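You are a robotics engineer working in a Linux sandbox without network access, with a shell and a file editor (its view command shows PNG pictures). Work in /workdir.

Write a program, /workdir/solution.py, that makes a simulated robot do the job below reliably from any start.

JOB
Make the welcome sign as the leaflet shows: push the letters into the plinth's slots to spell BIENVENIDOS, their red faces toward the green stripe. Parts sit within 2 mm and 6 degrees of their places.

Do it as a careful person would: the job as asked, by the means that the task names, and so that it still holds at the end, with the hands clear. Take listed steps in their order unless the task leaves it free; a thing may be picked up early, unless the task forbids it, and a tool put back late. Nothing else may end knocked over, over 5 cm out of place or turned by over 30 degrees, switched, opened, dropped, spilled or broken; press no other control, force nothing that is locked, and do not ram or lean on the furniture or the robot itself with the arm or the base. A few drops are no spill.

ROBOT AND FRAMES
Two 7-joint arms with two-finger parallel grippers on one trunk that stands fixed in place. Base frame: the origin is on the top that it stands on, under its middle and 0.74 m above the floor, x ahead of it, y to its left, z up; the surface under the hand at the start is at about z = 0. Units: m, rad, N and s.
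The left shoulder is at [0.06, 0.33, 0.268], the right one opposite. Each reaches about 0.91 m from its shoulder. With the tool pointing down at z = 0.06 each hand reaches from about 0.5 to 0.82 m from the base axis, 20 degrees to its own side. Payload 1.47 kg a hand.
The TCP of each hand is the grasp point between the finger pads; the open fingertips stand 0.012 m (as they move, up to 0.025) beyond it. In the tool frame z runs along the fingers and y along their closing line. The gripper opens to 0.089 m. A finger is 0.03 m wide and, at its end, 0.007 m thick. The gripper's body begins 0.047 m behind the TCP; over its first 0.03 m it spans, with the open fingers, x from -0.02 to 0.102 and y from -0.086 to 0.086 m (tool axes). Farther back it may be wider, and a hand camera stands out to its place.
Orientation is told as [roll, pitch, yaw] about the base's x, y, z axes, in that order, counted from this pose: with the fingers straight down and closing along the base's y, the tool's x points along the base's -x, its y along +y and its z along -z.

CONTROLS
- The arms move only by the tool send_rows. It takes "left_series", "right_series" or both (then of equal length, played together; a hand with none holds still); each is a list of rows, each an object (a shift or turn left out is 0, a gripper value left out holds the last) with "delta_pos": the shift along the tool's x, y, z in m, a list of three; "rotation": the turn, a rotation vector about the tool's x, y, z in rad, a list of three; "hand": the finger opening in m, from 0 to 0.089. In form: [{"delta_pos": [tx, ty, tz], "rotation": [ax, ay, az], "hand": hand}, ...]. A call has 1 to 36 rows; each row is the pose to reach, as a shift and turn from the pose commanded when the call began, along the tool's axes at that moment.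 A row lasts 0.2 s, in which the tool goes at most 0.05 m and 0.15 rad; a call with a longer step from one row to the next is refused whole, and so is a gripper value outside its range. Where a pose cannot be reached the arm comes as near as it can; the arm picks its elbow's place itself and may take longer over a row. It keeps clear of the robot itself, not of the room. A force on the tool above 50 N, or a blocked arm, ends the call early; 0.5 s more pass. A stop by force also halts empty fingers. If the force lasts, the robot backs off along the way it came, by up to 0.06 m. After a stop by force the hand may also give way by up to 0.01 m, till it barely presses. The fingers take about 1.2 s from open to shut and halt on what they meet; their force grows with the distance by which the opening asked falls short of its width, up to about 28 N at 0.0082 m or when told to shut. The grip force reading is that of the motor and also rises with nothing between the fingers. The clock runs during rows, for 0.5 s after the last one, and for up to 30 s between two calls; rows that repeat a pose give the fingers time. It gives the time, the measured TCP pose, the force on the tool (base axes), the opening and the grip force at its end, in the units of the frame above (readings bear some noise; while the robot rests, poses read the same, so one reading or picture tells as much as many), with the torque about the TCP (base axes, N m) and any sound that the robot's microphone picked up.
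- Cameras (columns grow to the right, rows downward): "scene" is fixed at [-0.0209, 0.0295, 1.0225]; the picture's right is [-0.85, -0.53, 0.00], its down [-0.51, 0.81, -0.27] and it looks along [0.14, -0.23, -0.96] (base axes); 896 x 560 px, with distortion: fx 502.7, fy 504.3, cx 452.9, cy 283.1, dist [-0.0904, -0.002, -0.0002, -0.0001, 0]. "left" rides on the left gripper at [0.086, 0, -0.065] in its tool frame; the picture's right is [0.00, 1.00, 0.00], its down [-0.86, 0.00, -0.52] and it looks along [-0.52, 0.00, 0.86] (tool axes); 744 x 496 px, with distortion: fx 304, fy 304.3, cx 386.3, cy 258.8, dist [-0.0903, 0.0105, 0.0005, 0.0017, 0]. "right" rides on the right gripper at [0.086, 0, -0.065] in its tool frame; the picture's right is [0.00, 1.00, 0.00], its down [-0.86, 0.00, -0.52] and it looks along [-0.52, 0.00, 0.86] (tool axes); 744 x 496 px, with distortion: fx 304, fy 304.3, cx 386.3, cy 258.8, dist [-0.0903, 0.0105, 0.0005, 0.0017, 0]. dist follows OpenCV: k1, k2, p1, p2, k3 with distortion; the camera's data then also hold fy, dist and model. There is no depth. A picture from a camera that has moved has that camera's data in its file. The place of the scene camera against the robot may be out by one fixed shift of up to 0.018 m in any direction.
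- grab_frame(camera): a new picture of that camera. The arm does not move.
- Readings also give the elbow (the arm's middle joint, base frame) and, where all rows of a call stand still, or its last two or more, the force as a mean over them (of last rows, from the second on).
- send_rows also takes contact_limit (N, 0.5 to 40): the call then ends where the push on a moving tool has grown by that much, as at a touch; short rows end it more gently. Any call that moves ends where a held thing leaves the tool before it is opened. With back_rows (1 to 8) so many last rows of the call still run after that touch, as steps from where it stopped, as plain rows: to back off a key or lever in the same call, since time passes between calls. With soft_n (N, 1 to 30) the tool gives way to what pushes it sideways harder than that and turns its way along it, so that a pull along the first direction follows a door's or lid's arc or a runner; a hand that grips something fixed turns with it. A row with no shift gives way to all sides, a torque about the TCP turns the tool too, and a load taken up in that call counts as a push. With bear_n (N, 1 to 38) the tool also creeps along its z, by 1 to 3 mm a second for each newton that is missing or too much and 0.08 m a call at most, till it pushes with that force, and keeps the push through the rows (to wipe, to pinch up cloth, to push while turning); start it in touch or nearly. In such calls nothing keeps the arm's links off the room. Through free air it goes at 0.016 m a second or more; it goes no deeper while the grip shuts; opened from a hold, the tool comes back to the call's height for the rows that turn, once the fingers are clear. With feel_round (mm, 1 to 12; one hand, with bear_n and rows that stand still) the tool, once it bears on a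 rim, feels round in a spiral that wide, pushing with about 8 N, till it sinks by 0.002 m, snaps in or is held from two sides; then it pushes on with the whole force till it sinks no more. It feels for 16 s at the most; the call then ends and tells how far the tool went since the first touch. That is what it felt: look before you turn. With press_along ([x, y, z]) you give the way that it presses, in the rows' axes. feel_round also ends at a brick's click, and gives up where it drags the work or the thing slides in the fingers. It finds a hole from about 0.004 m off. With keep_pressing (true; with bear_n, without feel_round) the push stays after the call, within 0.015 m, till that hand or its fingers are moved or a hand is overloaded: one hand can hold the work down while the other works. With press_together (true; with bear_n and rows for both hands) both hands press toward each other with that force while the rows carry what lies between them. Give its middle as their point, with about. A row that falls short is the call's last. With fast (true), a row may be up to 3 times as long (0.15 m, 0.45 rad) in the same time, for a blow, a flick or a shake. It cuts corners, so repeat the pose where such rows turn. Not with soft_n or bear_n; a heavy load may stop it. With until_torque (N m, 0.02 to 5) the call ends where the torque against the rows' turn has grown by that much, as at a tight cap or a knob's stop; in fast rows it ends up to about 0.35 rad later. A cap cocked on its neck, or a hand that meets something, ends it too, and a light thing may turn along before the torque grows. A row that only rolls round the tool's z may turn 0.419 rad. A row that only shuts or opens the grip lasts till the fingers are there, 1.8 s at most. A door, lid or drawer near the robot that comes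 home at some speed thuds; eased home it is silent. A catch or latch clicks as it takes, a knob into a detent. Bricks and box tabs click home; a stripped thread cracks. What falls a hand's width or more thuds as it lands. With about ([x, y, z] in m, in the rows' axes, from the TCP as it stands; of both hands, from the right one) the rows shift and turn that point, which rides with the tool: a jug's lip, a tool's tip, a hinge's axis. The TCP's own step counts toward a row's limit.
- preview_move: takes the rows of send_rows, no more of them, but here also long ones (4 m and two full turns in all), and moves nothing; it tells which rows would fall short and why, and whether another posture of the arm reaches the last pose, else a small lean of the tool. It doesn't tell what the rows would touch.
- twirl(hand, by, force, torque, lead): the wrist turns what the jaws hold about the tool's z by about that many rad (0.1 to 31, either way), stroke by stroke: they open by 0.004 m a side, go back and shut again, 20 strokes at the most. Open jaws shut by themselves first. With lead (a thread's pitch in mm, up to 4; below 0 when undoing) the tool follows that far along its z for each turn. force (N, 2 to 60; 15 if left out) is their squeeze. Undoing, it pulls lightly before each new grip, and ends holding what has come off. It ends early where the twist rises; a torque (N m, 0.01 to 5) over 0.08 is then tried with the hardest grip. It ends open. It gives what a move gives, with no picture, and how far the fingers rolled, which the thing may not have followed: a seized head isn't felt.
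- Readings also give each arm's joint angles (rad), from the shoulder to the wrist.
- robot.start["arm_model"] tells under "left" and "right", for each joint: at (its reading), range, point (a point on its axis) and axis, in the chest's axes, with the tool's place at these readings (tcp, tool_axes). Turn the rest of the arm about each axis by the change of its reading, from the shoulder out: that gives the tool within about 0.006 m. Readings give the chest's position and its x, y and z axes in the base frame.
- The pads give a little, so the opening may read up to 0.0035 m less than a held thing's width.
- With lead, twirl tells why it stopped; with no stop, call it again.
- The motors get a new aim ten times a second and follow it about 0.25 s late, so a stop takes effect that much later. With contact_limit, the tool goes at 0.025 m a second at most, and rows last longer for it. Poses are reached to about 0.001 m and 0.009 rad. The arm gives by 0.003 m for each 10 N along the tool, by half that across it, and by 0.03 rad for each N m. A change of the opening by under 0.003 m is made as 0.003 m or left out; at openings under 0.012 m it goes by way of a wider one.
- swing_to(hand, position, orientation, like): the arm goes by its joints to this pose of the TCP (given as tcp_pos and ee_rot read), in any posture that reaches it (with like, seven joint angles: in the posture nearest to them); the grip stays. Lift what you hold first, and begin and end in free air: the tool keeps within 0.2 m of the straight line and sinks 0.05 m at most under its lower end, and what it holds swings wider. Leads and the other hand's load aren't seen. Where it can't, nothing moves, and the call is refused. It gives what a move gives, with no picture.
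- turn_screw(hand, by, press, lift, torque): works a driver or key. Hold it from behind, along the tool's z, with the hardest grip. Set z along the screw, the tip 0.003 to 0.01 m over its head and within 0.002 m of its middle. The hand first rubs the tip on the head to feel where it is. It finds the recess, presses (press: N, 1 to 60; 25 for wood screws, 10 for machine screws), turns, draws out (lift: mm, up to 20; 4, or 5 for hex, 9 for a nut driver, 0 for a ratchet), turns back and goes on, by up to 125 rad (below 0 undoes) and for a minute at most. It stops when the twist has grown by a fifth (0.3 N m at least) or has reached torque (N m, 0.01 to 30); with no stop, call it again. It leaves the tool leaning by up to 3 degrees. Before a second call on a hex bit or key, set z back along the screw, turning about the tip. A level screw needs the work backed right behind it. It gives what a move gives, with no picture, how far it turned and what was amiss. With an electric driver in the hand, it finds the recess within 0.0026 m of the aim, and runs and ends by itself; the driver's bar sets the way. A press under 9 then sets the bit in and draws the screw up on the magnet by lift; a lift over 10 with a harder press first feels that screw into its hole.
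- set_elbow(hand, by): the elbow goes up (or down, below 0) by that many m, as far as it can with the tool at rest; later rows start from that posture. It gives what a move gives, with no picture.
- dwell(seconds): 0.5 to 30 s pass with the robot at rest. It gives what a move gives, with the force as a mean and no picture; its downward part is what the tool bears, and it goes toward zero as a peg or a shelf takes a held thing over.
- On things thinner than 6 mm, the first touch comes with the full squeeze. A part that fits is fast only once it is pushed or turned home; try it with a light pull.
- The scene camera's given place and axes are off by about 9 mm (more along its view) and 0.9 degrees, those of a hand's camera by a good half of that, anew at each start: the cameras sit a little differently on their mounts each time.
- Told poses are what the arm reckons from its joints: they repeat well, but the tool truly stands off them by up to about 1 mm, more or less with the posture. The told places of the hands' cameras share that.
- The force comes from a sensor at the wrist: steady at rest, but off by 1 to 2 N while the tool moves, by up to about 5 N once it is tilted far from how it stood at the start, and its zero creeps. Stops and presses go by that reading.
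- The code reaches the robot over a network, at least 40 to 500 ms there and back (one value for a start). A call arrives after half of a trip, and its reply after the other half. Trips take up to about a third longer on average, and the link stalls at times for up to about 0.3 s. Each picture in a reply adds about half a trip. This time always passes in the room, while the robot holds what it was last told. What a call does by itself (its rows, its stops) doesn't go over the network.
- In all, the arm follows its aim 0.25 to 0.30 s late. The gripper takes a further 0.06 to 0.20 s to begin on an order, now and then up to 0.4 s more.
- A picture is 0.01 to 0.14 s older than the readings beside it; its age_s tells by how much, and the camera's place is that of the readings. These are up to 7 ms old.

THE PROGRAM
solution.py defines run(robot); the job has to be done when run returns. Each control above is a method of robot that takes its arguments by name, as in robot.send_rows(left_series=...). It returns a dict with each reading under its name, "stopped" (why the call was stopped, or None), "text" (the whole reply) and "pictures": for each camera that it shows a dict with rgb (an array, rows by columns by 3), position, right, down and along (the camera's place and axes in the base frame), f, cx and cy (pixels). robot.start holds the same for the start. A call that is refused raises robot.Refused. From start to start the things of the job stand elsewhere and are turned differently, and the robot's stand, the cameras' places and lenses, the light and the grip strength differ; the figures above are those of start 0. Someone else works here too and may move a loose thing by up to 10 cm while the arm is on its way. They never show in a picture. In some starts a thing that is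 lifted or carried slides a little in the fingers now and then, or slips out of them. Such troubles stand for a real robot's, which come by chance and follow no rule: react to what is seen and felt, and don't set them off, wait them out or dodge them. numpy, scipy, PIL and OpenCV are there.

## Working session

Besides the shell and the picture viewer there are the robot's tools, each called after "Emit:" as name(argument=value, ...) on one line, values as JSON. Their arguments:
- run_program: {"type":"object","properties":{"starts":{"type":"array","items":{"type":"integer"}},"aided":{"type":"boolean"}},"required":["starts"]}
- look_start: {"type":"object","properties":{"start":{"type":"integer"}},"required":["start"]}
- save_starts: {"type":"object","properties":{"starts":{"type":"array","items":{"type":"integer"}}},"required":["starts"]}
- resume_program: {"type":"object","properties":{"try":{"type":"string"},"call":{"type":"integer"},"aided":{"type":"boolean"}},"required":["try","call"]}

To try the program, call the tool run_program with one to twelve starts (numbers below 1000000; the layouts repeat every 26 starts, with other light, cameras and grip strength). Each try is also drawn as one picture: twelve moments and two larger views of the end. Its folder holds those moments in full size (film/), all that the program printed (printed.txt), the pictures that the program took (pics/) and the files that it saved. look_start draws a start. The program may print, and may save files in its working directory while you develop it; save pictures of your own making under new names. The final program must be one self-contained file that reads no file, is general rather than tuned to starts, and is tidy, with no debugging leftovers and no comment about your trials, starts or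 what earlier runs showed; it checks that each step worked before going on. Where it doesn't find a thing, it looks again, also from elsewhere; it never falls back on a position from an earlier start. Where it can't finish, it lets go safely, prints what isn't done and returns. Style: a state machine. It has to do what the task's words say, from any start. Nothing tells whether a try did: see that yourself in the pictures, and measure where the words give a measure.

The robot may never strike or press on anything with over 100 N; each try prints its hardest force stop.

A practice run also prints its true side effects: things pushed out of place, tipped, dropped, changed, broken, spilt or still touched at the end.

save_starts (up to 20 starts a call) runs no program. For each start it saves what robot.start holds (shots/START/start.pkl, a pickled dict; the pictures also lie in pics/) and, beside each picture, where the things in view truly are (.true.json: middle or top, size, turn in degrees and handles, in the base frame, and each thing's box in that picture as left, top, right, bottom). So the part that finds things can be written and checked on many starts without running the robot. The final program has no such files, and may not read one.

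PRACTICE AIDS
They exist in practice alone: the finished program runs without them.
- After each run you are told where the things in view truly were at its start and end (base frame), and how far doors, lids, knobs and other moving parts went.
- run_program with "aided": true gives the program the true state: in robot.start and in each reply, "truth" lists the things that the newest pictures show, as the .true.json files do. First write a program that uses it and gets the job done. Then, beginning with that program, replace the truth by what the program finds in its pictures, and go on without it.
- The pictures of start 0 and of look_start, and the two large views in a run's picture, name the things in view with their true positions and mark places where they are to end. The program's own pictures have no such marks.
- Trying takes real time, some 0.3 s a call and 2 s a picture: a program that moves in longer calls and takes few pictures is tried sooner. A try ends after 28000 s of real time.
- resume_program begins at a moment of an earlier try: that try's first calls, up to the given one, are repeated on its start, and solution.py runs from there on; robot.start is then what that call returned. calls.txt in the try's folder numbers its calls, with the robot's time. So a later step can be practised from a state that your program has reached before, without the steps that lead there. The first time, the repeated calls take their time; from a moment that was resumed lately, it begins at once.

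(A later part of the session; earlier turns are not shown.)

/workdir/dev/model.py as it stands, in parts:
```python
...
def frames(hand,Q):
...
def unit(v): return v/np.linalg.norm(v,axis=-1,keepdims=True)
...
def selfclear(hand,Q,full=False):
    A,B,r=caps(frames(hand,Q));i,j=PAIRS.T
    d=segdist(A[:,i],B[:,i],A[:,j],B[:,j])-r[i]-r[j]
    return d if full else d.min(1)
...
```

View /workdir/dev/m1.png

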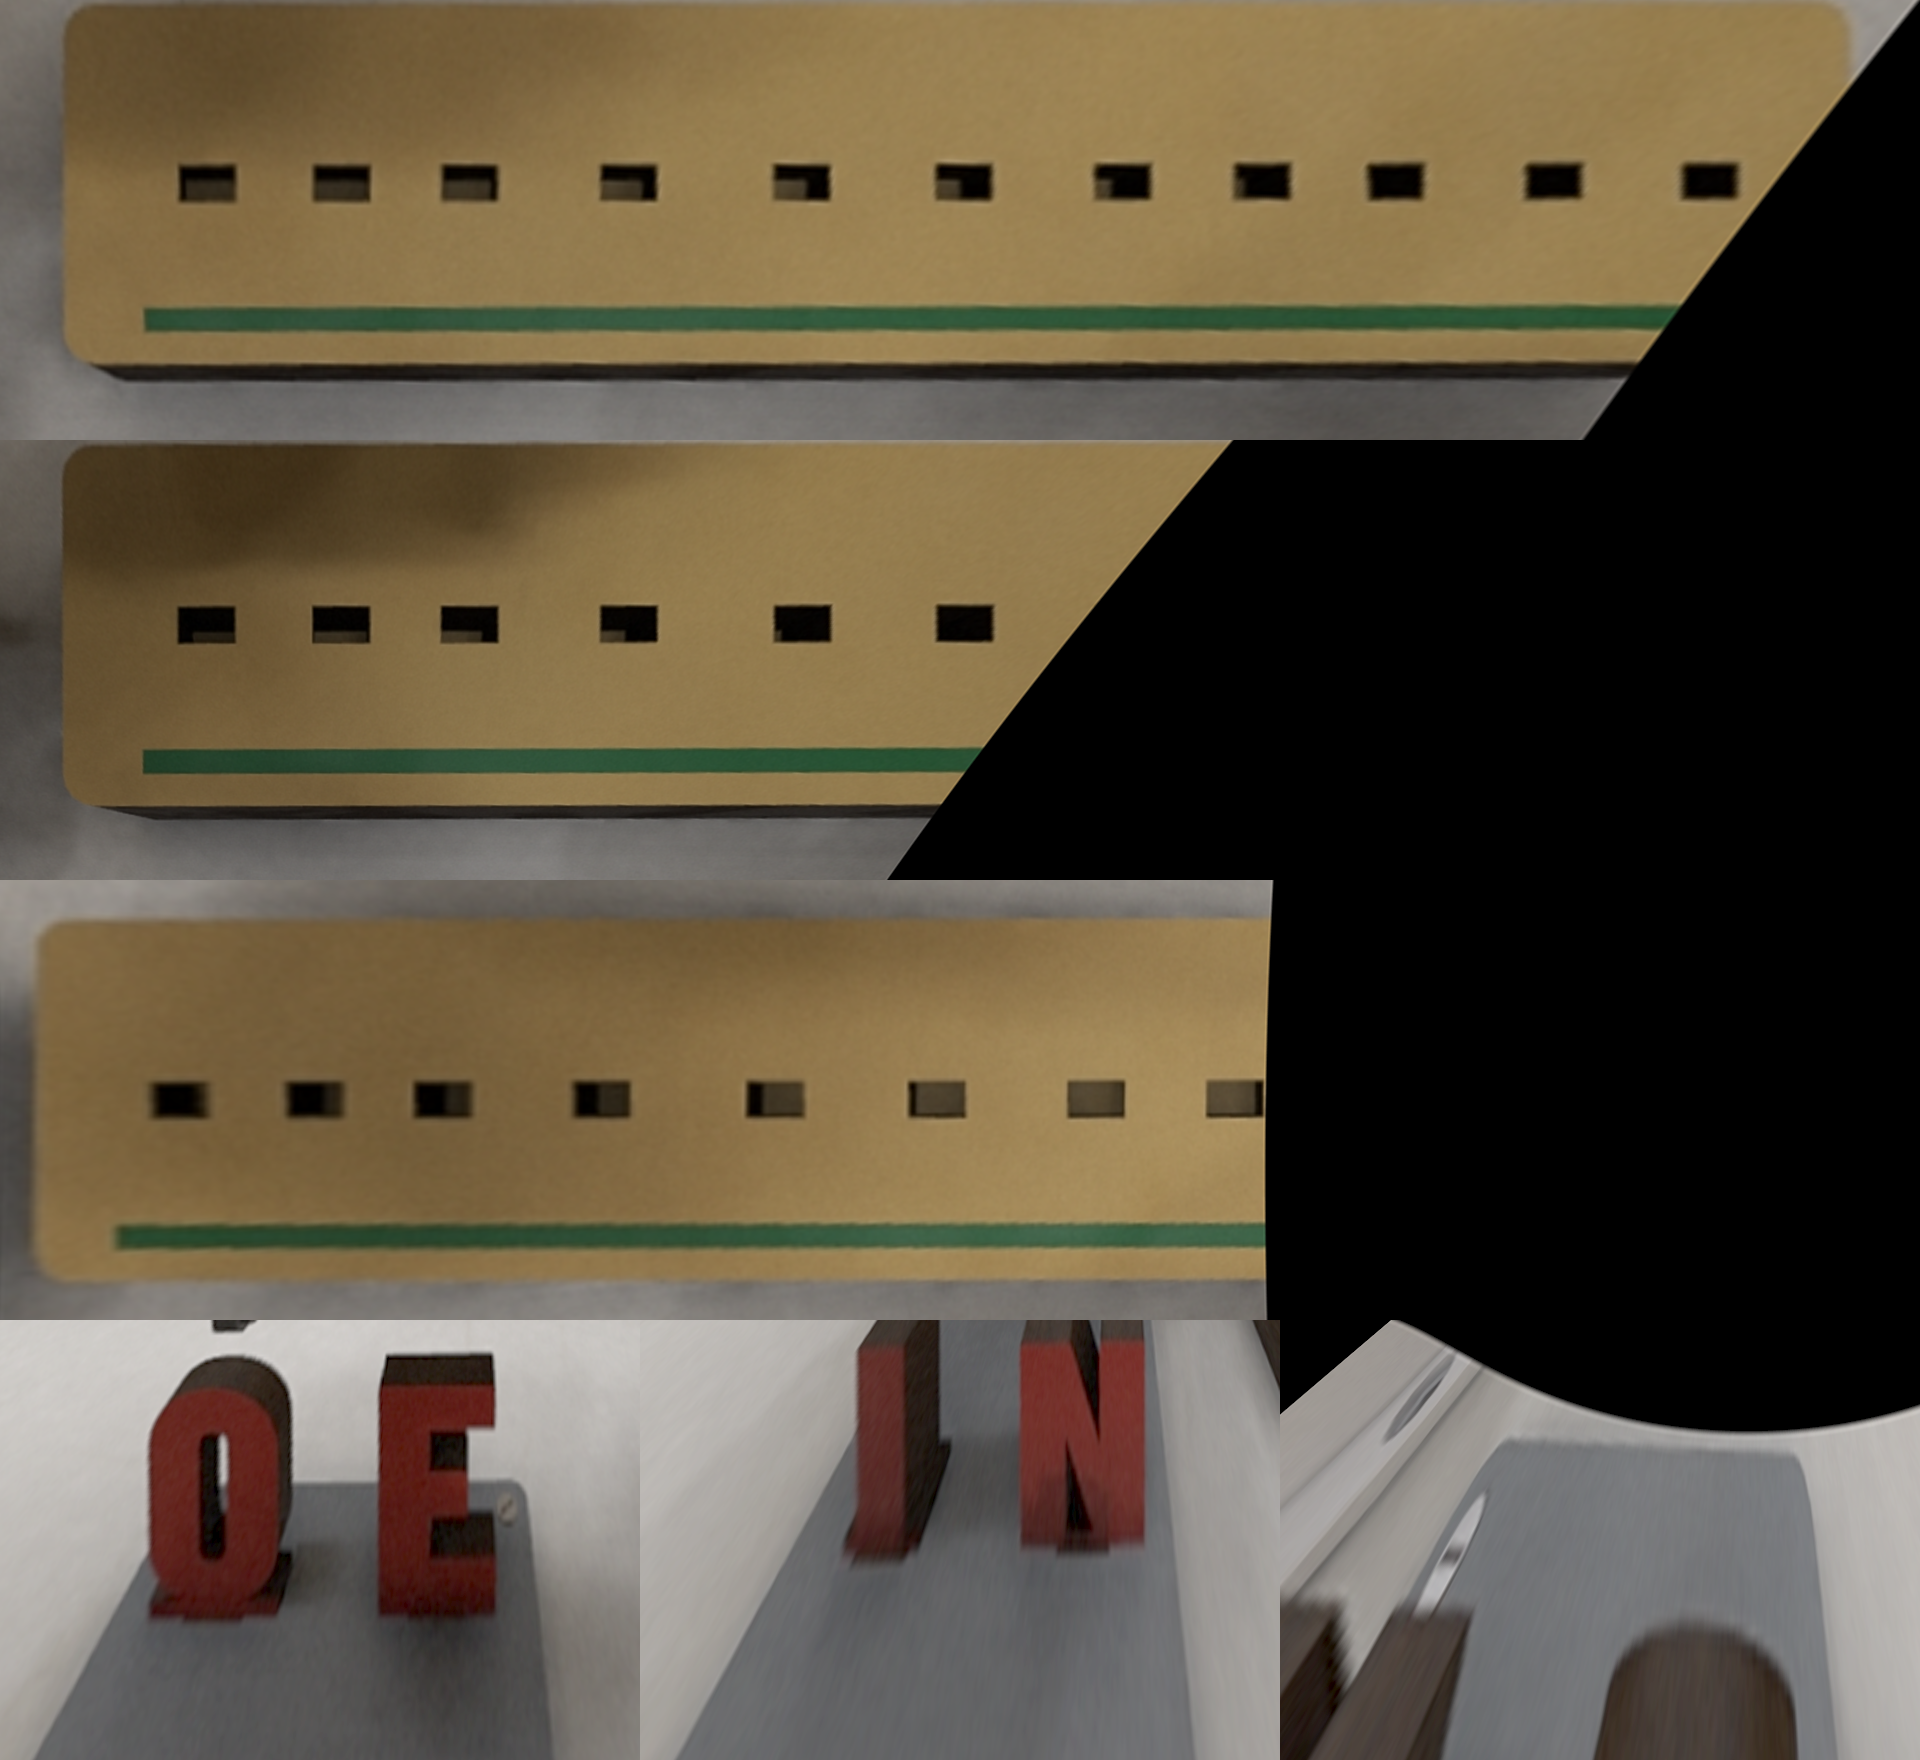

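```bash
cd /workdir; cat > /tmp/an2.py <<'E'
import sys,pickle,re;sys.path.insert(0,'dev')
from model import *
np.set_printoptions(precision=2,suppress=True,linewidth=220)
D=pickle.load(open('runs/007_start20/data.pkl','rb'))[::2]
L=[l for l in open('runs/007_start20/printed.txt') if ' right [' in l or 'REFUSED' in l]
Q=lambda l:np.array(eval(re.search(r' q (\[.*?\])',l).group(1)))
tm=lambda l:float(re.search(r'([\d.]+) right',l).group(1))
def jac(hand,q):
    F=frames(hand,q)[0];z=F[1:8,:3,2]*np.array([1,1,1,-1,1,1,1])[:,None];
    return np.r_[np.cross(z,F[8,:3,3]-F[1:8,:3,3]).T,z.T],F[8]
def track(q,q2):
    T=frames('right',q2)[0,8];q=q.copy()
    for k in range(20):
        J,F=jac('right',q);e=np.r_[T[:3,3]-F[:3,3],Rot.from_matrix(T[:3,:3]@F[:3,:3].T).as_rotvec()]
        q+=np.linalg.pinv(J)@e/max(1,15-k)
    return q
k=0
for i,l in enumerate(L):
    if l.startswith('swing') and 'REF' not in l:
        qa,qs,qd=Q(L[i-1]),Q(l),Q(L[i+1]);like=D[k]['like'];k+=1
        path=qa+np.linspace(0,1,40)[:,None]*(qs-qa);P=frames('right',path)[:,8,:3,3]
        u=unit(P[-1]-P[0]);w=P-P[0];t=np.clip(w@u,0,np.linalg.norm(P[-1]-P[0]));dev=np.linalg.norm(w-t[:,None]*u,axis=1).max()
        if k<36:print('dt %.1f dq %.2f clear %.3f dev %.2f sink %.3f'%(tm(l)-tm(L[i-1]),np.abs(qs-qa).max(),selfclear('right',path).min(),dev,min(P[0,2],P[-1,2])-P[:,2].min()),'like err %.2f'%np.abs(track(like,qs)-qs).max(),qs,'descent err',qd-track(qs,qd))
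E
python3 /tmp/an2.py
```

```text
dt 3.7 dq 2.44 clear 0.047 dev 0.16 sink 0.130 like err 0.02 [-1.9   1.28  2.33  2.77 -0.87  1.68 -0.5 ] descent err [ 0.  0. -0. -0. -0.  0.  0.]
dt 8.4 dq 3.73 clear 0.058 dev 0.25 sink 0.165 like err 0.06 [ 1.03 -0.59 -1.13  2.4   2.82 -1.05  1.83] descent err [-0.    0.01 -0.   -0.    0.01  0.   -0.01]
dt 4.5 dq 3.29 clear 0.033 dev 0.06 sink 0.000 like err 0.13 [-0.84  0.22  2.21  2.19  2.92 -1.32 -0.33] descent err [ 0.03  0.01 -0.03  0.   -0.01 -0.    0.01]
dt 5.1 dq 3.40 clear 0.060 dev 0.32 sink 0.000 like err 0.01 [-2.59  1.13  2.25  2.79 -0.38  1.28  1.98] descent err [ 0.  0. -0. -0. -0.  0.  0.]
dt 10.1 dq 4.21 clear -0.035 dev 0.49 sink 0.346 like err 0.07 [ 1.    1.26 -2.08  2.59 -2.16 -1.65  2.87] descent err [ 0.02 -0.07  0.   -0.01 -0.02  0.06  0.04]
dt 6.6 dq 4.86 clear 0.055 dev 0.26 sink 0.131 like err 0.16 [-0.13 -0.87 -0.1   2.77  0.11  1.27 -1.94] descent err [ 0.01 -0.   -0.01  0.   -0.01 -0.    0.01]
dt 4.9 dq 3.68 clear 0.073 dev 0.01 sink 0.000 like err 0.08 [ 0.26 -1.1   0.12  2.98  0.48  1.18  1.73] descent err [-0. -0.  0. -0.  0.  0. -0.]
dt 4.6 dq 2.75 clear -0.007 dev 0.21 sink 0.123 like err 0.08 [ 2.08  1.15 -2.6   2.96  0.38  1.13  0.8 ] descent err [-0.  0.  0. -0.  0.  0. -0.]
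dt 7.3 dq 2.97 clear 0.088 dev 0.28 sink 0.182 like err 0.01 [-0.01 -0.47  0.15  2.49 -2.62 -1.12 -1.73] descent err [ 0.01  0.   -0.   -0.   -0.    0.    0.  ]
dt 3.4 dq 2.33 clear 0.012 dev 0.07 sink 0.000 like err 0.04 [-1.97 -0.95  0.7   2.53 -2.58 -1.11  0.08] descent err [ 0.01  0.01 -0.   -0.   -0.01  0.01  0.01]
dt 1.7 dq 0.61 clear 0.037 dev 0.03 sink 0.000 like err 0.27 [-1.34 -1.19  1.03  2.53 -2.27 -1.48  0.95] descent err [ 0.03  0.07  0.01 -0.01 -0.03  0.06  0.05]
dt 4.9 dq 2.85 clear 0.089 dev 0.28 sink 0.007 like err 0.07 [-0.43 -1.01  0.11  2.85 -0.14  1.21  1.48] descent err [-0. -0.  0.  0.  0. -0. -0.]
dt 4.5 dq 2.81 clear 0.036 dev 0.18 sink 0.144 like err 0.12 [-2.25  0.87  2.94  2.71 -0.21  1.35 -0.72] descent err [ 0.12  0.02 -0.11 -0.01 -0.09  0.03  0.08]
dt 8.2 dq 4.90 clear 0.055 dev 0.39 sink 0.379 like err 0.00 [ 1.57  1.15 -2.22  2.41 -2.4  -1.52  0.76] descent err [ 0.04 -0.06  0.01 -0.01 -0.03  0.04  0.05]
dt 6.1 dq 4.77 clear 0.058 dev 0.44 sink 0.002 like err 0.16 [ 2.64 -0.78 -1.31  2.33  2.42 -1.62  0.21] descent err [-0.01  0.13 -0.04 -0.02  0.06  0.08 -0.1 ]
dt 6.8 dq 3.55 clear 0.079 dev 0.36 sink 0.039 like err 0.03 [ 0.46  1.49 -2.22  2.49  0.82  2.1  -0.47] descent err [ 0. -0.  0.  0. -0. -0.  0.]
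dt 4.2 dq 2.95 clear 0.047 dev 0.11 sink 0.108 like err 0.01 [ 0.77 -1.16  0.19  2.94  0.35  1.19  2.49] descent err [-0.01 -0.    0.01 -0.    0.01  0.   -0.01]
dt 5.8 dq 4.55 clear 0.067 dev 0.08 sink 0.000 like err 0.11 [-0.52 -0.72 -0.23  2.69  0.06  1.32 -2.2 ] descent err [ 0.01 -0.   -0.01  0.   -0.01 -0.    0.01]
dt 5.4 dq 4.10 clear 0.112 dev 0.02 sink 0.000 like err 0.08 [ 0.46 -1.16 -0.67  2.76 -0.62  1.47  1.91] descent err [-0.  0.  0.  0.  0. -0. -0.]
dt 5.8 dq 3.63 clear 0.071 dev 0.36 sink 0.000 like err 0.05 [-0.77 -0.56  1.1   2.33 -2.8  -1.17 -1.73] descent err [ 0.01  0.01  0.   -0.   -0.01  0.    0.01]
dt 5.9 dq 4.52 clear 0.071 dev 0.26 sink 0.079 like err 0.07 [-2.01  0.8   2.95  2.68 -0.22  1.37  2.88] descent err [ 0.02  0.   -0.02 -0.   -0.01  0.    0.01]
dt 7.7 dq 5.89 clear -0.080 dev 0.32 sink 0.151 like err 0.09 [ 2.63  0.88 -2.96  2.79  0.21  1.26 -1.98] descent err [-0.17  0.04  0.17 -0.01  0.14  0.04 -0.12]
dt 4.7 dq 3.41 clear 0.080 dev 0.18 sink 0.126 like err 0.08 [-0.88 -1.38  0.8   2.62  0.61  1.65 -1.97] descent err [ 0.  0. -0.  0. -0. -0.  0.]
dt 3.5 dq 2.37 clear 0.088 dev 0.06 sink 0.000 like err 0.03 [-0.58 -0.91 -0.49  2.6  -0.31  1.49  0.98] descent err [-0.01  0.    0.01  0.    0.01 -0.   -0.01]
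dt 5.0 dq 2.93 clear 0.091 dev 0.34 sink 0.001 like err 0.07 [ 2.08 -0.41 -1.16  2.34  2.57 -1.35 -0.13] descent err [ 0.01 -0.01 -0.    0.   -0.01 -0.01  0.01]
dt 7.8 dq 4.97 clear 0.068 dev 0.65 sink 0.000 like err 0.04 [-1.21 -1.25  1.1   2.41 -2.4  -1.45  0.98] descent err [ 0.02  0.05  0.01 -0.01 -0.03  0.04  0.04]
dt 4.1 dq 2.64 clear 0.071 dev 0.34 sink 0.002 like err 0.13 [ 0.98 -1.25 -0.07  2.9   0.14  1.21 -0.41] descent err [-0.  0.  0. -0.  0.  0. -0.]
dt 6.7 dq 3.41 clear 0.062 dev 0.35 sink 0.000 like err 0.01 [-2.19 -0.8   0.71  2.59 -2.56 -1.03  2.96] descent err [-0.11 -0.09  0.04  0.02  0.1  -0.07 -0.13]
dt 8.6 dq 5.29 clear 0.053 dev 0.28 sink 0.171 like err 0.11 [ 2.92  1.07 -2.53  2.7   0.46  1.45  1.79] descent err [-0.11  0.08  0.08 -0.01  0.09  0.07 -0.09]
dt 4.7 dq 3.55 clear 0.111 dev 0.31 sink 0.003 like err 0.14 [ 1.68  0.43 -2.29  2.47 -2.79 -0.98  0.51] descent err [-0.04  0.02  0.03  0.    0.03 -0.01 -0.04]
dt 7.6 dq 4.39 clear 0.113 dev 0.31 sink 0.067 like err 0.10 [-2.76 -0.99  0.99  2.35  0.53  1.9  -0.5 ] descent err [ 0.  0. -0.  0. -0. -0.  0.]
dt 4.6 dq 3.43 clear 0.095 dev 0.16 sink 0.118 like err 0.03 [ 1.1   1.02 -2.39  2.72  0.61  1.47  0.07] descent err [-0.01  0.01  0.01 -0.    0.01  0.01 -0.01]
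dt 10.3 dq 4.85 clear 0.058 dev 0.40 sink 0.383 like err 0.08 [-0.77  0.95  2.43  2.58  2.45 -1.18 -2.49] descent err [-0.01 -0.01  0.   -0.    0.01  0.   -0.01]
dt 5.5 dq 4.20 clear 0.008 dev 0.08 sink 0.000 like err 0.00 [-2.32  0.79  2.13  2.4   2.55 -1.3   1.49] descent err [-0. -0.  0. -0.  0.  0. -0.]
dt 2.5 dq 1.54 clear 0.054 dev 0.06 sink 0.000 like err 0.07 [-1.56  0.43  2.46  2.5   2.89 -0.91  2.7 ] descent err [ 0.01  0.01 -0.01  0.   -0.01 -0.    0.01]
```

```bash
mkdir -p /workdir/dev/src; cd /workdir/dev/src; cat > a_head.py <<'E'
"""Builds the BIENVENIDOS sign: takes the letters from their racks and pushes them into the plinth.

Units are m, rad and N.  A pose is a 4 x 4 matrix in the robot's base frame.
"""
from collections import namedtuple

import cv2
import numpy as np
from scipy.optimize import least_squares
from scipy.spatial.transform import Rotation

HANDS = ("left", "right")
UP = np.array([0.0, 0.0, 1.0])


# ---------------------------------------------------------------------------------------------
# Poses
# ---------------------------------------------------------------------------------------------

TOOL_DOWN = np.diag([-1.0, 1.0, -1.0])


def pose(shift=(0, 0, 0), turn=(0, 0, 0)):
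    """The pose with this shift and this rotation vector."""
    result = np.eye(4)
    result[:3, :3] = cv2.Rodrigues(np.array(turn, float))[0]
    result[:3, 3] = shift
    return result


def tool_pose(position, angles):
    """The pose of a tool that is told as a position and roll, pitch and yaw."""
    result = pose(position)
    result[:3, :3] = Rotation.from_euler("xyz", angles).as_matrix() @ TOOL_DOWN
    return result


def shifted(frame, shift):
    return pose(shift) @ frame


def raised(frame, height):
    return shifted(frame, height * UP)


def inverse(frame):
    return np.linalg.inv(frame)


def apply(frame, points):
    return np.asarray(points, float) @ frame[:3, :3].T + frame[:3, 3]


def turn_of(frame):
    return Rotation.from_matrix(frame[:3, :3]).as_rotvec()


def apart(first, second):
    """The distance and the angle between two poses."""
    step = inverse(first) @ second
    return np.linalg.norm(step[:3, 3]), np.linalg.norm(turn_of(step))


def unit(vectors):
    return vectors / (np.linalg.norm(vectors, axis=-1, keepdims=True) + 1e-12)


def dot(first, second):
    return np.einsum("...i,...i->...", first, second)


def wrap(angle):
    return (angle + np.pi) % (2 * np.pi) - np.pi


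E
cat > b_kin.py <<'E'
# ---------------------------------------------------------------------------------------------
# The arms' kinematics and shape.  The left arm is the mirror image of the right one.
# ---------------------------------------------------------------------------------------------

SHOULDER = np.array([0.06, -0.33, 0.268])
MIRROR = np.diag([1.0, -1.0, 1.0, 1.0])
UPPER_ARM = (0.0525, 0.293)
FOREARM = (0.0775, 0.3425)
WRIST = (0.076, 0.097)
FLANGE_TO_TCP = 0.15
JOINT_LOW = np.array([-3.054, -2.024, -3.054, -0.052, -3.054, -1.658, -3.054])
JOINT_HIGH = np.array([3.054, 2.059, 3.054, 3.159, 3.054, 3.106, 3.054])
LINKS = [pose(shift, (quarters * np.pi / 2, 0, 0)) for shift, quarters in (
    ((0, 0, SHOULDER[2]), 0), ((0, 0, 0), -1), ((0, -UPPER_ARM[1], 0), 1), ((UPPER_ARM[0], 0, 0), 1),
    ((FOREARM[0], -FOREARM[1], 0), 1), ((0, 0, 0), 1), ((*WRIST, 0), -1))]
TOOL = 8

# Capsules: the link's number, two points in the link's frame, the radius.
CAPSULES = np.array([
    (0, 0, 0, 0, 0, 0, 0.16, 0.046),
    (1, 0, 0, -0.11, 0, 0, 0, 0.046),
    (1, 0, -0.012, 0, 0, 0.04, 0, 0.048),
    (2, 0, 0, 0.07, 0, -0.125, 0.07, 0.048),
    (2, 0, -0.125, 0.07, 0, -0.125, 0, 0.048),
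    (2, 0, -0.125, 0, 0, -0.19, 0, 0.044),
    (3, 0, 0, -0.1, 0.0525, 0, 0, 0.044),
    (3, 0.0525, 0.015, 0, 0.0525, -0.04, 0, 0.044),
    (4, 0, 0, 0.06, 0.0775, -0.085, 0.06, 0.04),
    (4, 0.0775, -0.085, 0.06, 0.0775, -0.085, 0, 0.042),
    (4, 0.0775, -0.085, 0, 0.0775, -0.16, 0, 0.04),
    (5, 0, 0, -0.17, 0, 0.055, -0.09, 0.033),
    (5, 0, 0.055, -0.09, 0, 0.055, 0, 0.033),
    (6, 0, 0, 0, 0.076, -0.01, 0, 0.04),
    (6, 0.076, -0.01, 0, 0.076, 0.07, 0, 0.04),
    (TOOL, 0, 0, -0.15, 0, 0, -0.08, 0.04),
    (TOOL, 0, -0.015, -0.08, 0, 0.015, -0.08, 0.038),
    (TOOL, 0.086, 0, -0.072, 0.04, 0, -0.125, 0.022),
    (TOOL, 0, 0, -0.03, 0, 0, 0.035, 0.035)])
CAPSULE_LINK = CAPSULES[:, 0].astype(int)
CAPSULE_RADIUS = CAPSULES[:, 7]
MOVING = slice(3, None)
OWN_PAIRS = np.array([(i, j) for i, a in enumerate(CAPSULE_LINK) for j, b in enumerate(CAPSULE_LINK)
                      if a <= 3 and b >= 5 and b - a >= 3]).T
# The mast between the arms: foot, plate, pole and head.
MAST = np.array([
    (0, 0, 0, 0, 0, 0.06, 0.05),
    (0.05, 0, 0.1, -0.07, 0, 0.1, 0.03),
    (0, 0, 0.1, -0.12, 0, 0.7, 0.022),
    (-0.1, 0, 0.78, -0.11, 0, 0.78, 0.09)])


def link_frames(hand, joints):
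    """The poses of base, links and tool, for each row of joint angles."""
    angles = np.array(joints, float).reshape(-1, 7)
    angles[:, 3] = np.pi - angles[:, 3]
    spins = np.tile(np.eye(4), (len(angles), 7, 1, 1))
    spins[..., 0, 0] = spins[..., 1, 1] = np.cos(angles)
    spins[..., 1, 0] = np.sin(angles)
    spins[..., 0, 1] = -spins[..., 1, 0]
    frames = np.empty((len(angles), TOOL + 1, 4, 4))
    frames[:, 0] = pose(SHOULDER * (1, 1, 0))
    for joint, link in enumerate(LINKS):
        frames[:, joint + 1] = frames[:, joint] @ link @ spins[:, joint]
    frames[:, TOOL] = frames[:, TOOL - 1] @ pose(FLANGE_TO_TCP * UP)
    if hand == "left":
        frames = MIRROR @ frames
        frames[:, TOOL] = frames[:, TOOL] @ MIRROR
    return frames


def tool_at(hand, joints):
    return link_frames(hand, joints)[0, TOOL]


def postures(hand, tool, count=90):
    """Joint angles that put the tool at this pose, sampled over the last joint."""
    if hand == "left":
        tool = MIRROR @ tool @ MIRROR
    q7 = np.linspace(JOINT_LOW[6], JOINT_HIGH[6], count)
    x6 = np.outer(np.cos(q7), tool[:3, 0]) - np.outer(np.sin(q7), tool[:3, 1])
    z6 = np.cross(x6, tool[:3, 2])
    wrist = tool[:3, 3] - (FLANGE_TO_TCP + WRIST[1]) * tool[:3, 2] - WRIST[0] * x6 - SHOULDER
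    reach, outward = np.linalg.norm(wrist, axis=1), unit(wrist)
    upper, fore = np.hypot(*UPPER_ARM), np.hypot(*FOREARM)
    with np.errstate(invalid="ignore", divide="ignore"):
        bend = np.arccos((upper ** 2 + fore ** 2 - reach ** 2) / (2 * upper * fore))
        bend = (bend - np.arctan2(*UPPER_ARM) - np.arctan2(*FOREARM))[:, None]
        sin, cos = np.sin(bend), np.cos(bend)
        ahead = (UPPER_ARM[0] + FOREARM[0] * cos + FOREARM[1] * sin) / reach[:, None]
        above = (UPPER_ARM[1] + FOREARM[0] * sin - FOREARM[1] * cos) / reach[:, None]
        slant = dot(z6, outward)[:, None]
        across = z6 - slant * outward
        swivel = np.arccos((cos * above - sin * ahead) * slant
                           / ((sin * above + cos * ahead) * np.sqrt(1 - slant ** 2)))
    found = []
    for side in (1, -1):
        spoke = np.cos(swivel) * unit(across) + side * np.sin(swivel) * np.cross(outward, unit(across))
        x3, z3 = ahead * outward + above * spoke, above * outward - ahead * spoke
        y3 = np.cross(z3, x3)
        x4, z5 = cos * x3 + sin * z3, sin * x3 - cos * z3
        x5 = np.cross(z5, z6)
        q1, q2 = np.arctan2(z3[:, 1], z3[:, 0]), np.arccos(np.clip(z3[:, 2], -1, 1))
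        q3 = np.arctan2(y3[:, 2], -x3[:, 2])
        rest = (np.pi - bend[:, 0], np.arctan2(-dot(x5, y3), dot(x5, x4)),
                np.arctan2(dot(x6, z5), dot(x6, x5)), q7)
        found.append(np.column_stack((q1, q2, q3, *rest)))
        found.append(np.column_stack((wrap(q1 + np.pi), -q2, wrap(q3 + np.pi), *rest)))
    found = np.concatenate(found)
    return found[((found > JOINT_LOW) & (found < JOINT_HIGH)).all(axis=1)]


def follow(hand, joints, tool, steps=6):
    """The joint angles that each given posture comes to when its tool goes straight to a pose."""
    joints = np.array(joints, float).reshape(-1, 7)
    senses = np.array([1, 1, 1, -1, 1, 1, 1])[:, None] * (-1 if hand == "left" else 1)
    for share in [1 / left for left in range(steps, 0, -1)] + [1, 1]:
        frames = link_frames(hand, joints)
        axes, tips = frames[:, 1:TOOL, :3, 2] * senses, frames[:, TOOL, :3, 3]
        rates = np.concatenate((np.cross(axes, tips[:, None] - frames[:, 1:TOOL, :3, 3]), axes), axis=2)
        turns = Rotation.from_matrix(tool[:3, :3] @ frames[:, TOOL, :3, :3].transpose(0, 2, 1))
        error = np.concatenate((tool[:3, 3] - tips, turns.as_rotvec()), axis=1)
        weights = np.linalg.solve(rates.transpose(0, 2, 1) @ rates + 1e-5 * np.eye(6), error[..., None])
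        joints = joints + share * (rates @ weights)[..., 0]
    return joints


def capsule_ends(frames):
    links = frames[:, CAPSULE_LINK]
    return [np.einsum("ncij,cj->nci", links[..., :3, :3], CAPSULES[:, i:i + 3]) + links[..., :3, 3]
            for i in (1, 4)]


def segment_distance(a, b, c, d):
    """The distance between the segments from a to b and from c to d."""
    u, v, w = b - a, d - c, a - c
    uu, uv, vv, uw, vw = dot(u, u), dot(u, v), dot(v, v), dot(u, w), dot(v, w)
    s = np.clip((uv * vw - vv * uw) / (uu * vv - uv * uv + 1e-12), 0, 1)
    t = np.clip((uv * s + vw) / vv, 0, 1)
    s = np.clip((uv * t - uw) / uu, 0, 1)
    return np.linalg.norm(w + s[..., None] * u - t[..., None] * v, axis=-1)


E
cat > c_plan.py <<'E'
# ---------------------------------------------------------------------------------------------
# Planning
# ---------------------------------------------------------------------------------------------

ROBOT_MARGIN = 0.02             # what the arm's controller keeps between parts of the robot
AMPLE = 0.03                    # more clearance than this is no better
WORK_HEIGHT = 0.097             # letters on the plinth stand no higher
EASEL_HEIGHT = 0.28
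EASEL_SLOPE = np.radians(55)
REACH_AHEAD = 0.55              # the arms stay within the bench's depth ...
REACH_ASIDE = 0.73              # ... and this far to either side


class Space:
    """What the arms have to keep clear of.

    The work lies below WORK_HEIGHT.  Ahead of it, from easel_foot on, room is left for the leaflet
    on its easel, and outside of the left shoulder for whatever else stands on the bench.
    """

    def __init__(self):
        self.easel_foot = 0.27

    def room_clearance(self, points):
        x, y, z = np.moveaxis(points, -1, 0)
        slope = z * np.cos(EASEL_SLOPE) - (x - self.easel_foot) * np.sin(EASEL_SLOPE)
        easel = np.maximum(slope, z - EASEL_HEIGHT)
        neighbours = np.maximum(0.42 - y, z - 0.2)
        return np.minimum.reduce((z - WORK_HEIGHT, easel, neighbours, REACH_AHEAD - x, REACH_ASIDE - abs(y)))

    def clearance(self, hand, joints, other=None, working=False):
        """The least clearance of each posture.

        other is the other arm's posture, or None to count its column alone.  A working hand has its
        fingers down among the parts.
        """
        joints = np.reshape(joints, (-1, 7))
        a, b = capsule_ends(link_frames(hand, joints))
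        i, j = OWN_PAIRS
        own = segment_distance(a[:, i], b[:, i], a[:, j], b[:, j]) - CAPSULE_RADIUS[i] - CAPSULE_RADIUS[j]
        c, d = capsule_ends(link_frames(other_hand(hand), np.zeros(7) if other is None else other))
        fixed = np.column_stack((c[0], d[0], CAPSULE_RADIUS))
        if other is None:
            fixed = np.vstack((fixed[:2], fixed[1] + (0, 0, 0.1, 0, 0, 0, 0.014)))
        fixed = np.vstack((fixed, MAST))
        a, b, radius = a[:, MOVING], b[:, MOVING], CAPSULE_RADIUS[MOVING]
        robot = segment_distance(a[:, :, None], b[:, :, None], fixed[:, :3], fixed[:, 3:6]) - fixed[:, 6]
        robot = np.minimum(own.min(axis=1), (robot.min(axis=2) - radius).min(axis=1)) - ROBOT_MARGIN
        room = np.minimum(self.room_clearance(a), self.room_clearance(b)) - radius
        if working:
            room = room[:, :-1] + 0.01
        joint_ends = 0.12 * np.minimum(joints - JOINT_LOW, JOINT_HIGH - joints).min(axis=1)
        return np.minimum.reduce((robot, room.min(axis=1), joint_ends))

    def swing_clearance(self, hand, starts, ends, other, samples):
        """The least clearance on the straight ways in joint space from starts to ends."""
        starts, ends = np.broadcast_arrays(np.reshape(starts, (-1, 7)), np.reshape(ends, (-1, 7)))
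        shares = np.linspace(0, 1, samples + 2)
        joints = starts[:, None] + shares[:, None] * (ends - starts)[:, None]
        tips = link_frames(hand, joints)[:, TOOL, :3, 3].reshape(len(starts), -1, 3)
        first, last = tips[:, :1], tips[:, -1:]
        stray = segment_distance(tips, tips + 1e-6, first, last + 1e-6).max(axis=1)
        sink = np.minimum(first, last)[:, 0, 2] - tips[..., 2].min(axis=1)
        result = np.minimum(0.18 - stray, 0.06 - sink * 1.5)
        usable = result > 0
        if usable.any():
            inner = self.clearance(hand, joints[usable, 1:-1], other).reshape(-1, samples)
            result[usable] = np.minimum(result[usable], inner.min(axis=1))
        return result

    def route(self, hand, start, goal, other, rng):
        """The postures to swing through from start to goal, the goal included; or None."""
        wanted = min(0.02, *(self.clearance(hand, (start, goal), other) - 0.004))
        if self.swing_clearance(hand, start, goal, other, 30)[0] > wanted:
            return [goal]
        trees = [[[start]], [[goal]]]
        for spread in (0.3, 0.5, 0.7, 0.9, 1.1, 1.3):
            vias = start + rng.uniform(0, 1, (400, 1)) * (goal - start) + rng.normal(0, spread, (400, 7))
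            vias = np.clip(vias, JOINT_LOW + 0.3, JOINT_HIGH - 0.3)
            vias = vias[self.clearance(hand, vias, other) > AMPLE]
            vias = vias[np.argsort(abs(vias - start).max(axis=1) + abs(vias - goal).max(axis=1))][:120]
            for tree, root in zip(trees, (start, goal)):
                seen = vias[self.swing_clearance(hand, root, vias, other, 8) > wanted]
                tree.extend([root, via] for via in seen)
            ways = [first + second[::-1] for first in trees[0] for second in trees[1]]
            ways.sort(key=lambda way: sum(abs(a - b).max() + 0.5 * (a != b).any() for a, b in zip(way, way[1:])))
            for way in self._clear_ways(hand, ways[:600], trees, other, wanted):
                return [b for a, b in zip(way, way[1:]) if (a != b).any()]
        return None

    def _clear_ways(self, hand, ways, trees, other, wanted):
        for way in ways:
            if (self.swing_clearance(hand, way[:-1], way[1:], other, 6) > wanted).all():
                if (self.swing_clearance(hand, way[:-1], way[1:], other, 30) > wanted).all():
                    yield way


def other_hand(hand):
    return HANDS[1 - HANDS.index(hand)]


E
cd /workdir; cat > /tmp/t.py <<'E'
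import time
exec(''.join(open(f'dev/src/{f}').read() for f in('a_head.py','b_kin.py','c_plan.py')))
np.set_printoptions(precision=2,suppress=True,linewidth=200)
S=Space();rng=np.random.default_rng(0)
for hand in HANDS:
    T=tool_pose([0.3,0.1,0.2],[.1,.2,1]);Q=postures(hand,T);print(len(Q),abs(link_frames(hand,Q)[:,8]-T).max())
    T2=raised(T,0.1);Q2=follow(hand,Q,T2);print(np.percentile(abs(link_frames(hand,Q2)[:,8]-T2).max(axis=(1,2)),[50,90,100]))
def best(hand,p,yaw):
    T=tool_pose(p,[0,0,np.radians(yaw)]);Q=postures(hand,T);c=S.clearance(hand,Q,working=True);H=follow(hand,Q,raised(T,0.11));c=np.minimum(c,S.clearance(hand,H))
    k=np.argsort(-c)[:rng.integers(1,10)][-1];return H[k],c[k]
PARK=np.array([1.57,0.0,0,2.2,0,1.0,0]);PARK=np.array([1.57,-0.2,-2.9,2.2,0,1.0,0])
print(tool_at('right',PARK))
for hand,a,b in [('right',(0.115,-0.46,0.075),(0.2,-0.33,0.091)),('right',(0.175,-0.52,0.075),(0.22,0,0.091)),('left',(0.115,0.21,0.075),(0.22,-0.2,0.091)),('left',(0.235,0.21,0.075),(0.22,-0.3,0.091))]:
  for y2 in(90,-90):
    t=time.time();qa,ca=best(hand,a,90);qb,cb=best(hand,b,y2);t1=time.time()
    r=S.route(hand,qa,qb,PARK,rng);print(hand,qa,qb,'%.3f %.3f'%(ca,cb),'%.2f %.2f'%(t1-t,time.time()-t1),None if r is None else len(r))
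E
python3 /tmp/t.py
```

```text
132 1.9943782736397964e-11
[0. 0. 0.]
59 8.369721582468514e-12
[0.   0.03 0.04]
[[ 0.24 -0.97 -0.01  0.16]
 [-0.94 -0.23  0.25 -0.73]
 [-0.25 -0.05 -0.97  0.09]
 [ 0.    0.    0.    1.  ]]
right [ 0.72  0.92 -2.5   2.76 -2.61 -1.25  2.53] [ 2.43  0.7  -2.75  2.68 -2.87 -1.14 -2.09] 0.018 0.012 0.02 0.23 2
right [ 0.28 -1.07 -0.7   2.78  2.53 -1.35 -1.53] [ 2.37  0.72 -2.72  2.68 -2.84 -1.15  1.  ] 0.018 0.012 0.01 2.54 3
right [ 0.3  -0.62 -0.93  2.5   2.6  -1.11 -1.84] [ 0.15 -0.51  0.88  2.42  0.43  1.1   2.33] 0.018 0.034 0.02 0.18 3
right [-2.85  0.62  2.21  2.5   2.6  -1.11 -1.84] [-0.87  0.64  2.13  2.41 -0.58  1.18  0.04] 0.018 0.034 0.02 0.98 3
left [-2.72  0.72 -2.75  2.73 -2.86 -1.1   2.17] [ 1.15  0.3   0.15  1.74 -0.05  1.11 -0.26] 0.012 0.034 0.01 0.94 None
left [-2.56  0.68 -2.83  2.73 -2.92 -1.08  2.29] [ 1.77  0.35 -0.57  1.73  0.2   1.12  2.71] 0.013 0.028 0.01 0.70 None
left [-1.36  0.56  2.31  2.52  2.67 -1.07  2.84] [ 0.7   1.06  1.32  1.11 -1.01  1.59  0.18] 0.018 0.031 0.01 0.14 3
left [ 2.55  0.57 -2.3   2.52 -2.67 -1.08  1.49] [ 1.7   0.75 -0.62  1.16  0.42  1.35  2.69] 0.018 0.031 0.01 0.23 None
```

```bash
cd /workdir; python3 - <<'E'
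s=open('dev/src/c_plan.py').read()
a=s.index('    def route(');b=s.index('def other_hand')
s=s[:a]+'''    def route(self, hand, start, goal, other, rng):
        """The postures to swing through from start to goal, the goal included; or None."""
        wanted = min(0.02, *(self.clearance(hand, (start, goal), other) - 0.004))
        if self.swing_clearance(hand, start, goal, other, 30)[0] > wanted:
            return [goal]
        for count in (40, 100, 220):
            nodes = np.vstack((start, goal, self.via_postures(hand, start, goal, other, count, rng)))
            spans = abs(nodes[:, None] - nodes)
            costs = spans.max(axis=2) + 0.1 * spans.sum(axis=2) + 0.5
            i, j = np.triu_indices(len(nodes), 1)
            tried = (costs[i, j] < 3.8) | (i < 2)
            i, j = i[tried], j[tried]
            graph = np.zeros_like(costs)
            for part in np.array_split(np.arange(len(i)), len(i) // 500 + 1):
                clear = part[self.swing_clearance(hand, nodes[i[part]], nodes[j[part]], other, 3) > wanted]
                graph[i[clear], j[clear]] = costs[i[clear], j[clear]]
            while True:
                onward = dijkstra(graph, directed=False, indices=1, return_predecessors=True)[1]
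                if onward[0] < 0:
                    break
                way = [0]
                while way[-1] != 1:
                    way.append(onward[way[-1]])
                way = np.array(way)
                blocked = self.swing_clearance(hand, nodes[way[:-1]], nodes[way[1:]], other, 24) <= wanted
                if not blocked.any():
                    return list(nodes[way[1:]])
                graph[way[:-1][blocked], way[1:][blocked]] = graph[way[1:][blocked], way[:-1][blocked]] = 0
        return None

    def via_postures(self, hand, start, goal, other, count, rng):
        """Clear postures, drawn at random from about the way between two others."""
        shares = np.clip(rng.uniform(-0.2, 1.2, (count * 12, 1)) + rng.normal(0, 0.2, (count * 12, 7)), 0, 1)
        spread = rng.uniform(0.1, 0.2 + count / 200, (count * 12, 1))
        vias = start + shares * (goal - start) + rng.normal(0, spread, shares.shape)
        vias = np.clip(vias, JOINT_LOW + 0.3, JOINT_HIGH - 0.3)
        vias = vias[link_frames(hand, vias)[:, TOOL, 2, 2] < 0]
        return vias[self.clearance(hand, vias, other) > AMPLE][:count]


'''+s[b:]
open('dev/src/c_plan.py','w').write(s)
s=open('dev/src/a_head.py').read()
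s=s.replace("from scipy.spatial","from scipy.sparse.csgraph import dijkstra\nfrom scipy.spatial")
open('dev/src/a_head.py','w').write(s)
E
cat > /tmp/t.py <<'E'
import time
exec(''.join(open(f'dev/src/{f}').read() for f in('a_head.py','b_kin.py','c_plan.py')))
np.set_printoptions(precision=2,suppress=True,linewidth=200)
S=Space();rng=np.random.default_rng(0)
def best(hand,p,yaw):
    T=tool_pose(p,[0,0,np.radians(yaw)]);Q=postures(hand,T);Q=Q[abs(Q[:,2])<1.7];c=S.clearance(hand,Q,working=True);H=follow(hand,Q,raised(T,0.11));c=np.minimum(c,S.clearance(hand,H))
    k=np.argsort(-c)[:rng.integers(1,10)][-1];return H[k],c[k]
for PARK in ([-1.57,-0.5,0,2.4,0,1.3,0],[-2.2,-0.3,0,2.2,0,1.3,0],[-2.6,0.0,0,2.0,0,1.15,0],[-2.8,-0.2,0,2.1,0,1.25,0]):
  PARK=np.array(PARK)
  print(tool_at('right',PARK)[:3,3],S.clearance('right',PARK),[S.clearance('left',postures('left',tool_pose([0.2,y,0.09],[-0.2,0,1.57])),PARK,True).max().round(3) for y in(-.2,-.3,-.35,-.39)],[S.clearance('left',postures('left',tool_pose([0.2,y,0.2],[-0.3,0,1.57])),PARK,True).max().round(3) for y in(-.2,-.3,-.35,-.39)])
for hand,a,b in [('right',(0.115,-0.46,0.075),(0.2,-0.33,0.091)),('right',(0.175,-0.52,0.075),(0.22,0,0.091)),('left',(0.115,0.21,0.075),(0.22,-0.2,0.091)),('left',(0.235,0.21,0.075),(0.22,-0.3,0.091))]:
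  for y2 in(90,-90)*2:
    t=time.time();qa,ca=best(hand,a,90);qb,cb=best(hand,b,y2);t1=time.time()
    r=S.route(hand,qa,qb,PARK,rng);print(hand,qa,qb,'%.3f %.3f'%(ca,cb),'%.2f %.2f'%(t1-t,time.time()-t1),None if r is None else len(r))
E
python3 /tmp/t.py
```

```text
Traceback (most recent call last):
  File "/tmp/t.py", line 10, in <module>
    print(tool_at('right',PARK)[:3,3],S.clearance('right',PARK),[S.clearance('left',postures('left',tool_pose([0.2,y,0.09],[-0.2,0,1.57])),PARK,True).max().round(3) for y in(-.2,-.3,-.35,-.39)],[S.clearance('left',postures('left',tool_pose([0.2,y,0.2],[-0.3,0,1.57])),PARK,True).max().round(3) for y in(-.2,-.3,-.35,-.39)])
                                                                 ~~~~~~~~~~~~~~~~~~~~~~~~~~~~~~~~~~~~~~~~~~~~~~~~~~~~~~~~~~~~~~~~~~~~~~~~~~~~~~~~~~~~~~~~^^
ValueError: zero-size array to reduction operation maximum which has no identity
```

```bash
cd /workdir; sed -i 's/PARK,True).max().round(3)/PARK,True).max(initial=-1).round(3)/g' /tmp/t.py; python3 /tmp/t.py
```

```text
[ 0.06 -0.65  0.26] [-0.03] [np.float64(-0.027), np.float64(-0.087), np.float64(-0.075), np.float64(-1.0)] [np.float64(-0.036), np.float64(-0.08), np.float64(-0.068), np.float64(-1.0)]
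[-0.16 -0.63  0.28] [0.] [np.float64(0.021), np.float64(-0.054), np.float64(-0.089), np.float64(-1.0)] [np.float64(-0.014), np.float64(-0.073), np.float64(-0.099), np.float64(-1.0)]
[-0.34 -0.57  0.24] [0.05] [np.float64(0.04), np.float64(-0.005), np.float64(-0.042), np.float64(-1.0)] [np.float64(0.034), np.float64(-0.033), np.float64(-0.051), np.float64(-1.0)]
[-0.33 -0.47  0.28] [0.03] [np.float64(0.039), np.float64(-0.024), np.float64(-0.043), np.float64(-1.0)] [np.float64(0.017), np.float64(-0.07), np.float64(-0.068), np.float64(-1.0)]
right [-0.07 -0.83 -0.59  2.74  2.68 -1.18 -1.88] [ 0.91 -0.77 -0.49  2.69  2.78 -1.18 -0.88] 0.018 0.010 0.01 0.00 1
right [ 0.34 -1.12 -0.71  2.79  2.5  -1.39 -1.46] [ 0.71 -0.7  -0.39  2.68  2.87 -1.14  2.09] 0.018 0.012 0.01 0.14 2
right [ 0.34 -1.12 -0.71  2.79  2.5  -1.39 -1.46] [ 0.44 -0.64 -0.25  2.67  2.98 -1.1  -1.26] 0.018 0.009 0.01 0.16 2
right [ 0.22 -1.02 -0.68  2.77  2.55 -1.32 -1.59] [ 0.71 -0.7  -0.39  2.68  2.87 -1.14  2.09] 0.018 0.012 0.01 0.13 2
right [ 0.08 -0.47 -0.82  2.48  2.74 -1.04 -2.05] [ 2.65 -1.19 -1.13  2.35 -0.99  1.59 -2.76] 0.018 0.034 0.01 0.11 3
right [ 0.08 -0.47 -0.82  2.48  2.74 -1.04 -2.05] [ 0.03 -0.59  0.97  2.41  0.53  1.15 -0.9 ] 0.018 0.034 0.01 0.10 3
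right [ 0.08 -0.47 -0.82  2.48  2.74 -1.04 -2.05] [-0.11 -0.72  1.06  2.4   0.66  1.23  2.14] 0.018 0.034 0.01 0.09 3
right [ 0.22 -0.55 -0.89  2.49  2.66 -1.08 -1.92] [ 2.27 -0.64 -1.01  2.41 -0.58  1.18  0.04] 0.018 0.034 0.01 0.11 3
left [ 2.45 -1.   -0.63  2.79  2.6  -1.29 -2.48] [ 0.24  1.01  1.57  1.66 -1.01  1.52  0.32] 0.009 0.034 0.01 0.09 3
left [ 2.28 -0.89 -0.58  2.77  2.67 -1.21 -2.65] [ 1.45  0.31 -0.19  1.74  0.06  1.11  2.8 ] 0.010 0.030 0.01 0.11 2
left [ 2.03 -0.78 -0.48  2.75  2.78 -1.14 -2.88] [ 1.65  0.33 -0.43  1.73  0.15  1.11 -0.39] 0.012 0.034 0.01 0.13 2
left [ 2.22 -0.86 -0.55  2.76  2.7  -1.19 -2.71] [ 1.28  0.3  -0.    1.74  0.    1.11  2.85] 0.011 0.025 0.01 0.12 2
left [-0.59 -0.57  0.84  2.52 -2.67 -1.08  1.49] [ 1.2   0.68  0.19  1.17 -0.12  1.3  -0.19] 0.018 0.031 0.01 0.12 2
left [-0.63 -0.6   0.86  2.52 -2.64 -1.09  1.45] [-2.41 -1.46 -1.18  1.08 -1.66  1.97 -2.89] 0.018 0.019 0.01 2.47 None
left [-0.51 -0.53  0.8   2.51 -2.71 -1.05  1.56] [ 0.91  0.78  0.71  1.15 -0.48  1.37 -0.02] 0.018 0.031 0.01 0.12 2
left [-0.51 -0.53  0.8   2.51 -2.71 -1.05  1.56] [ 1.78  0.81 -0.8   1.15  0.56  1.39  2.63] 0.018 0.023 0.01 0.09 2
```

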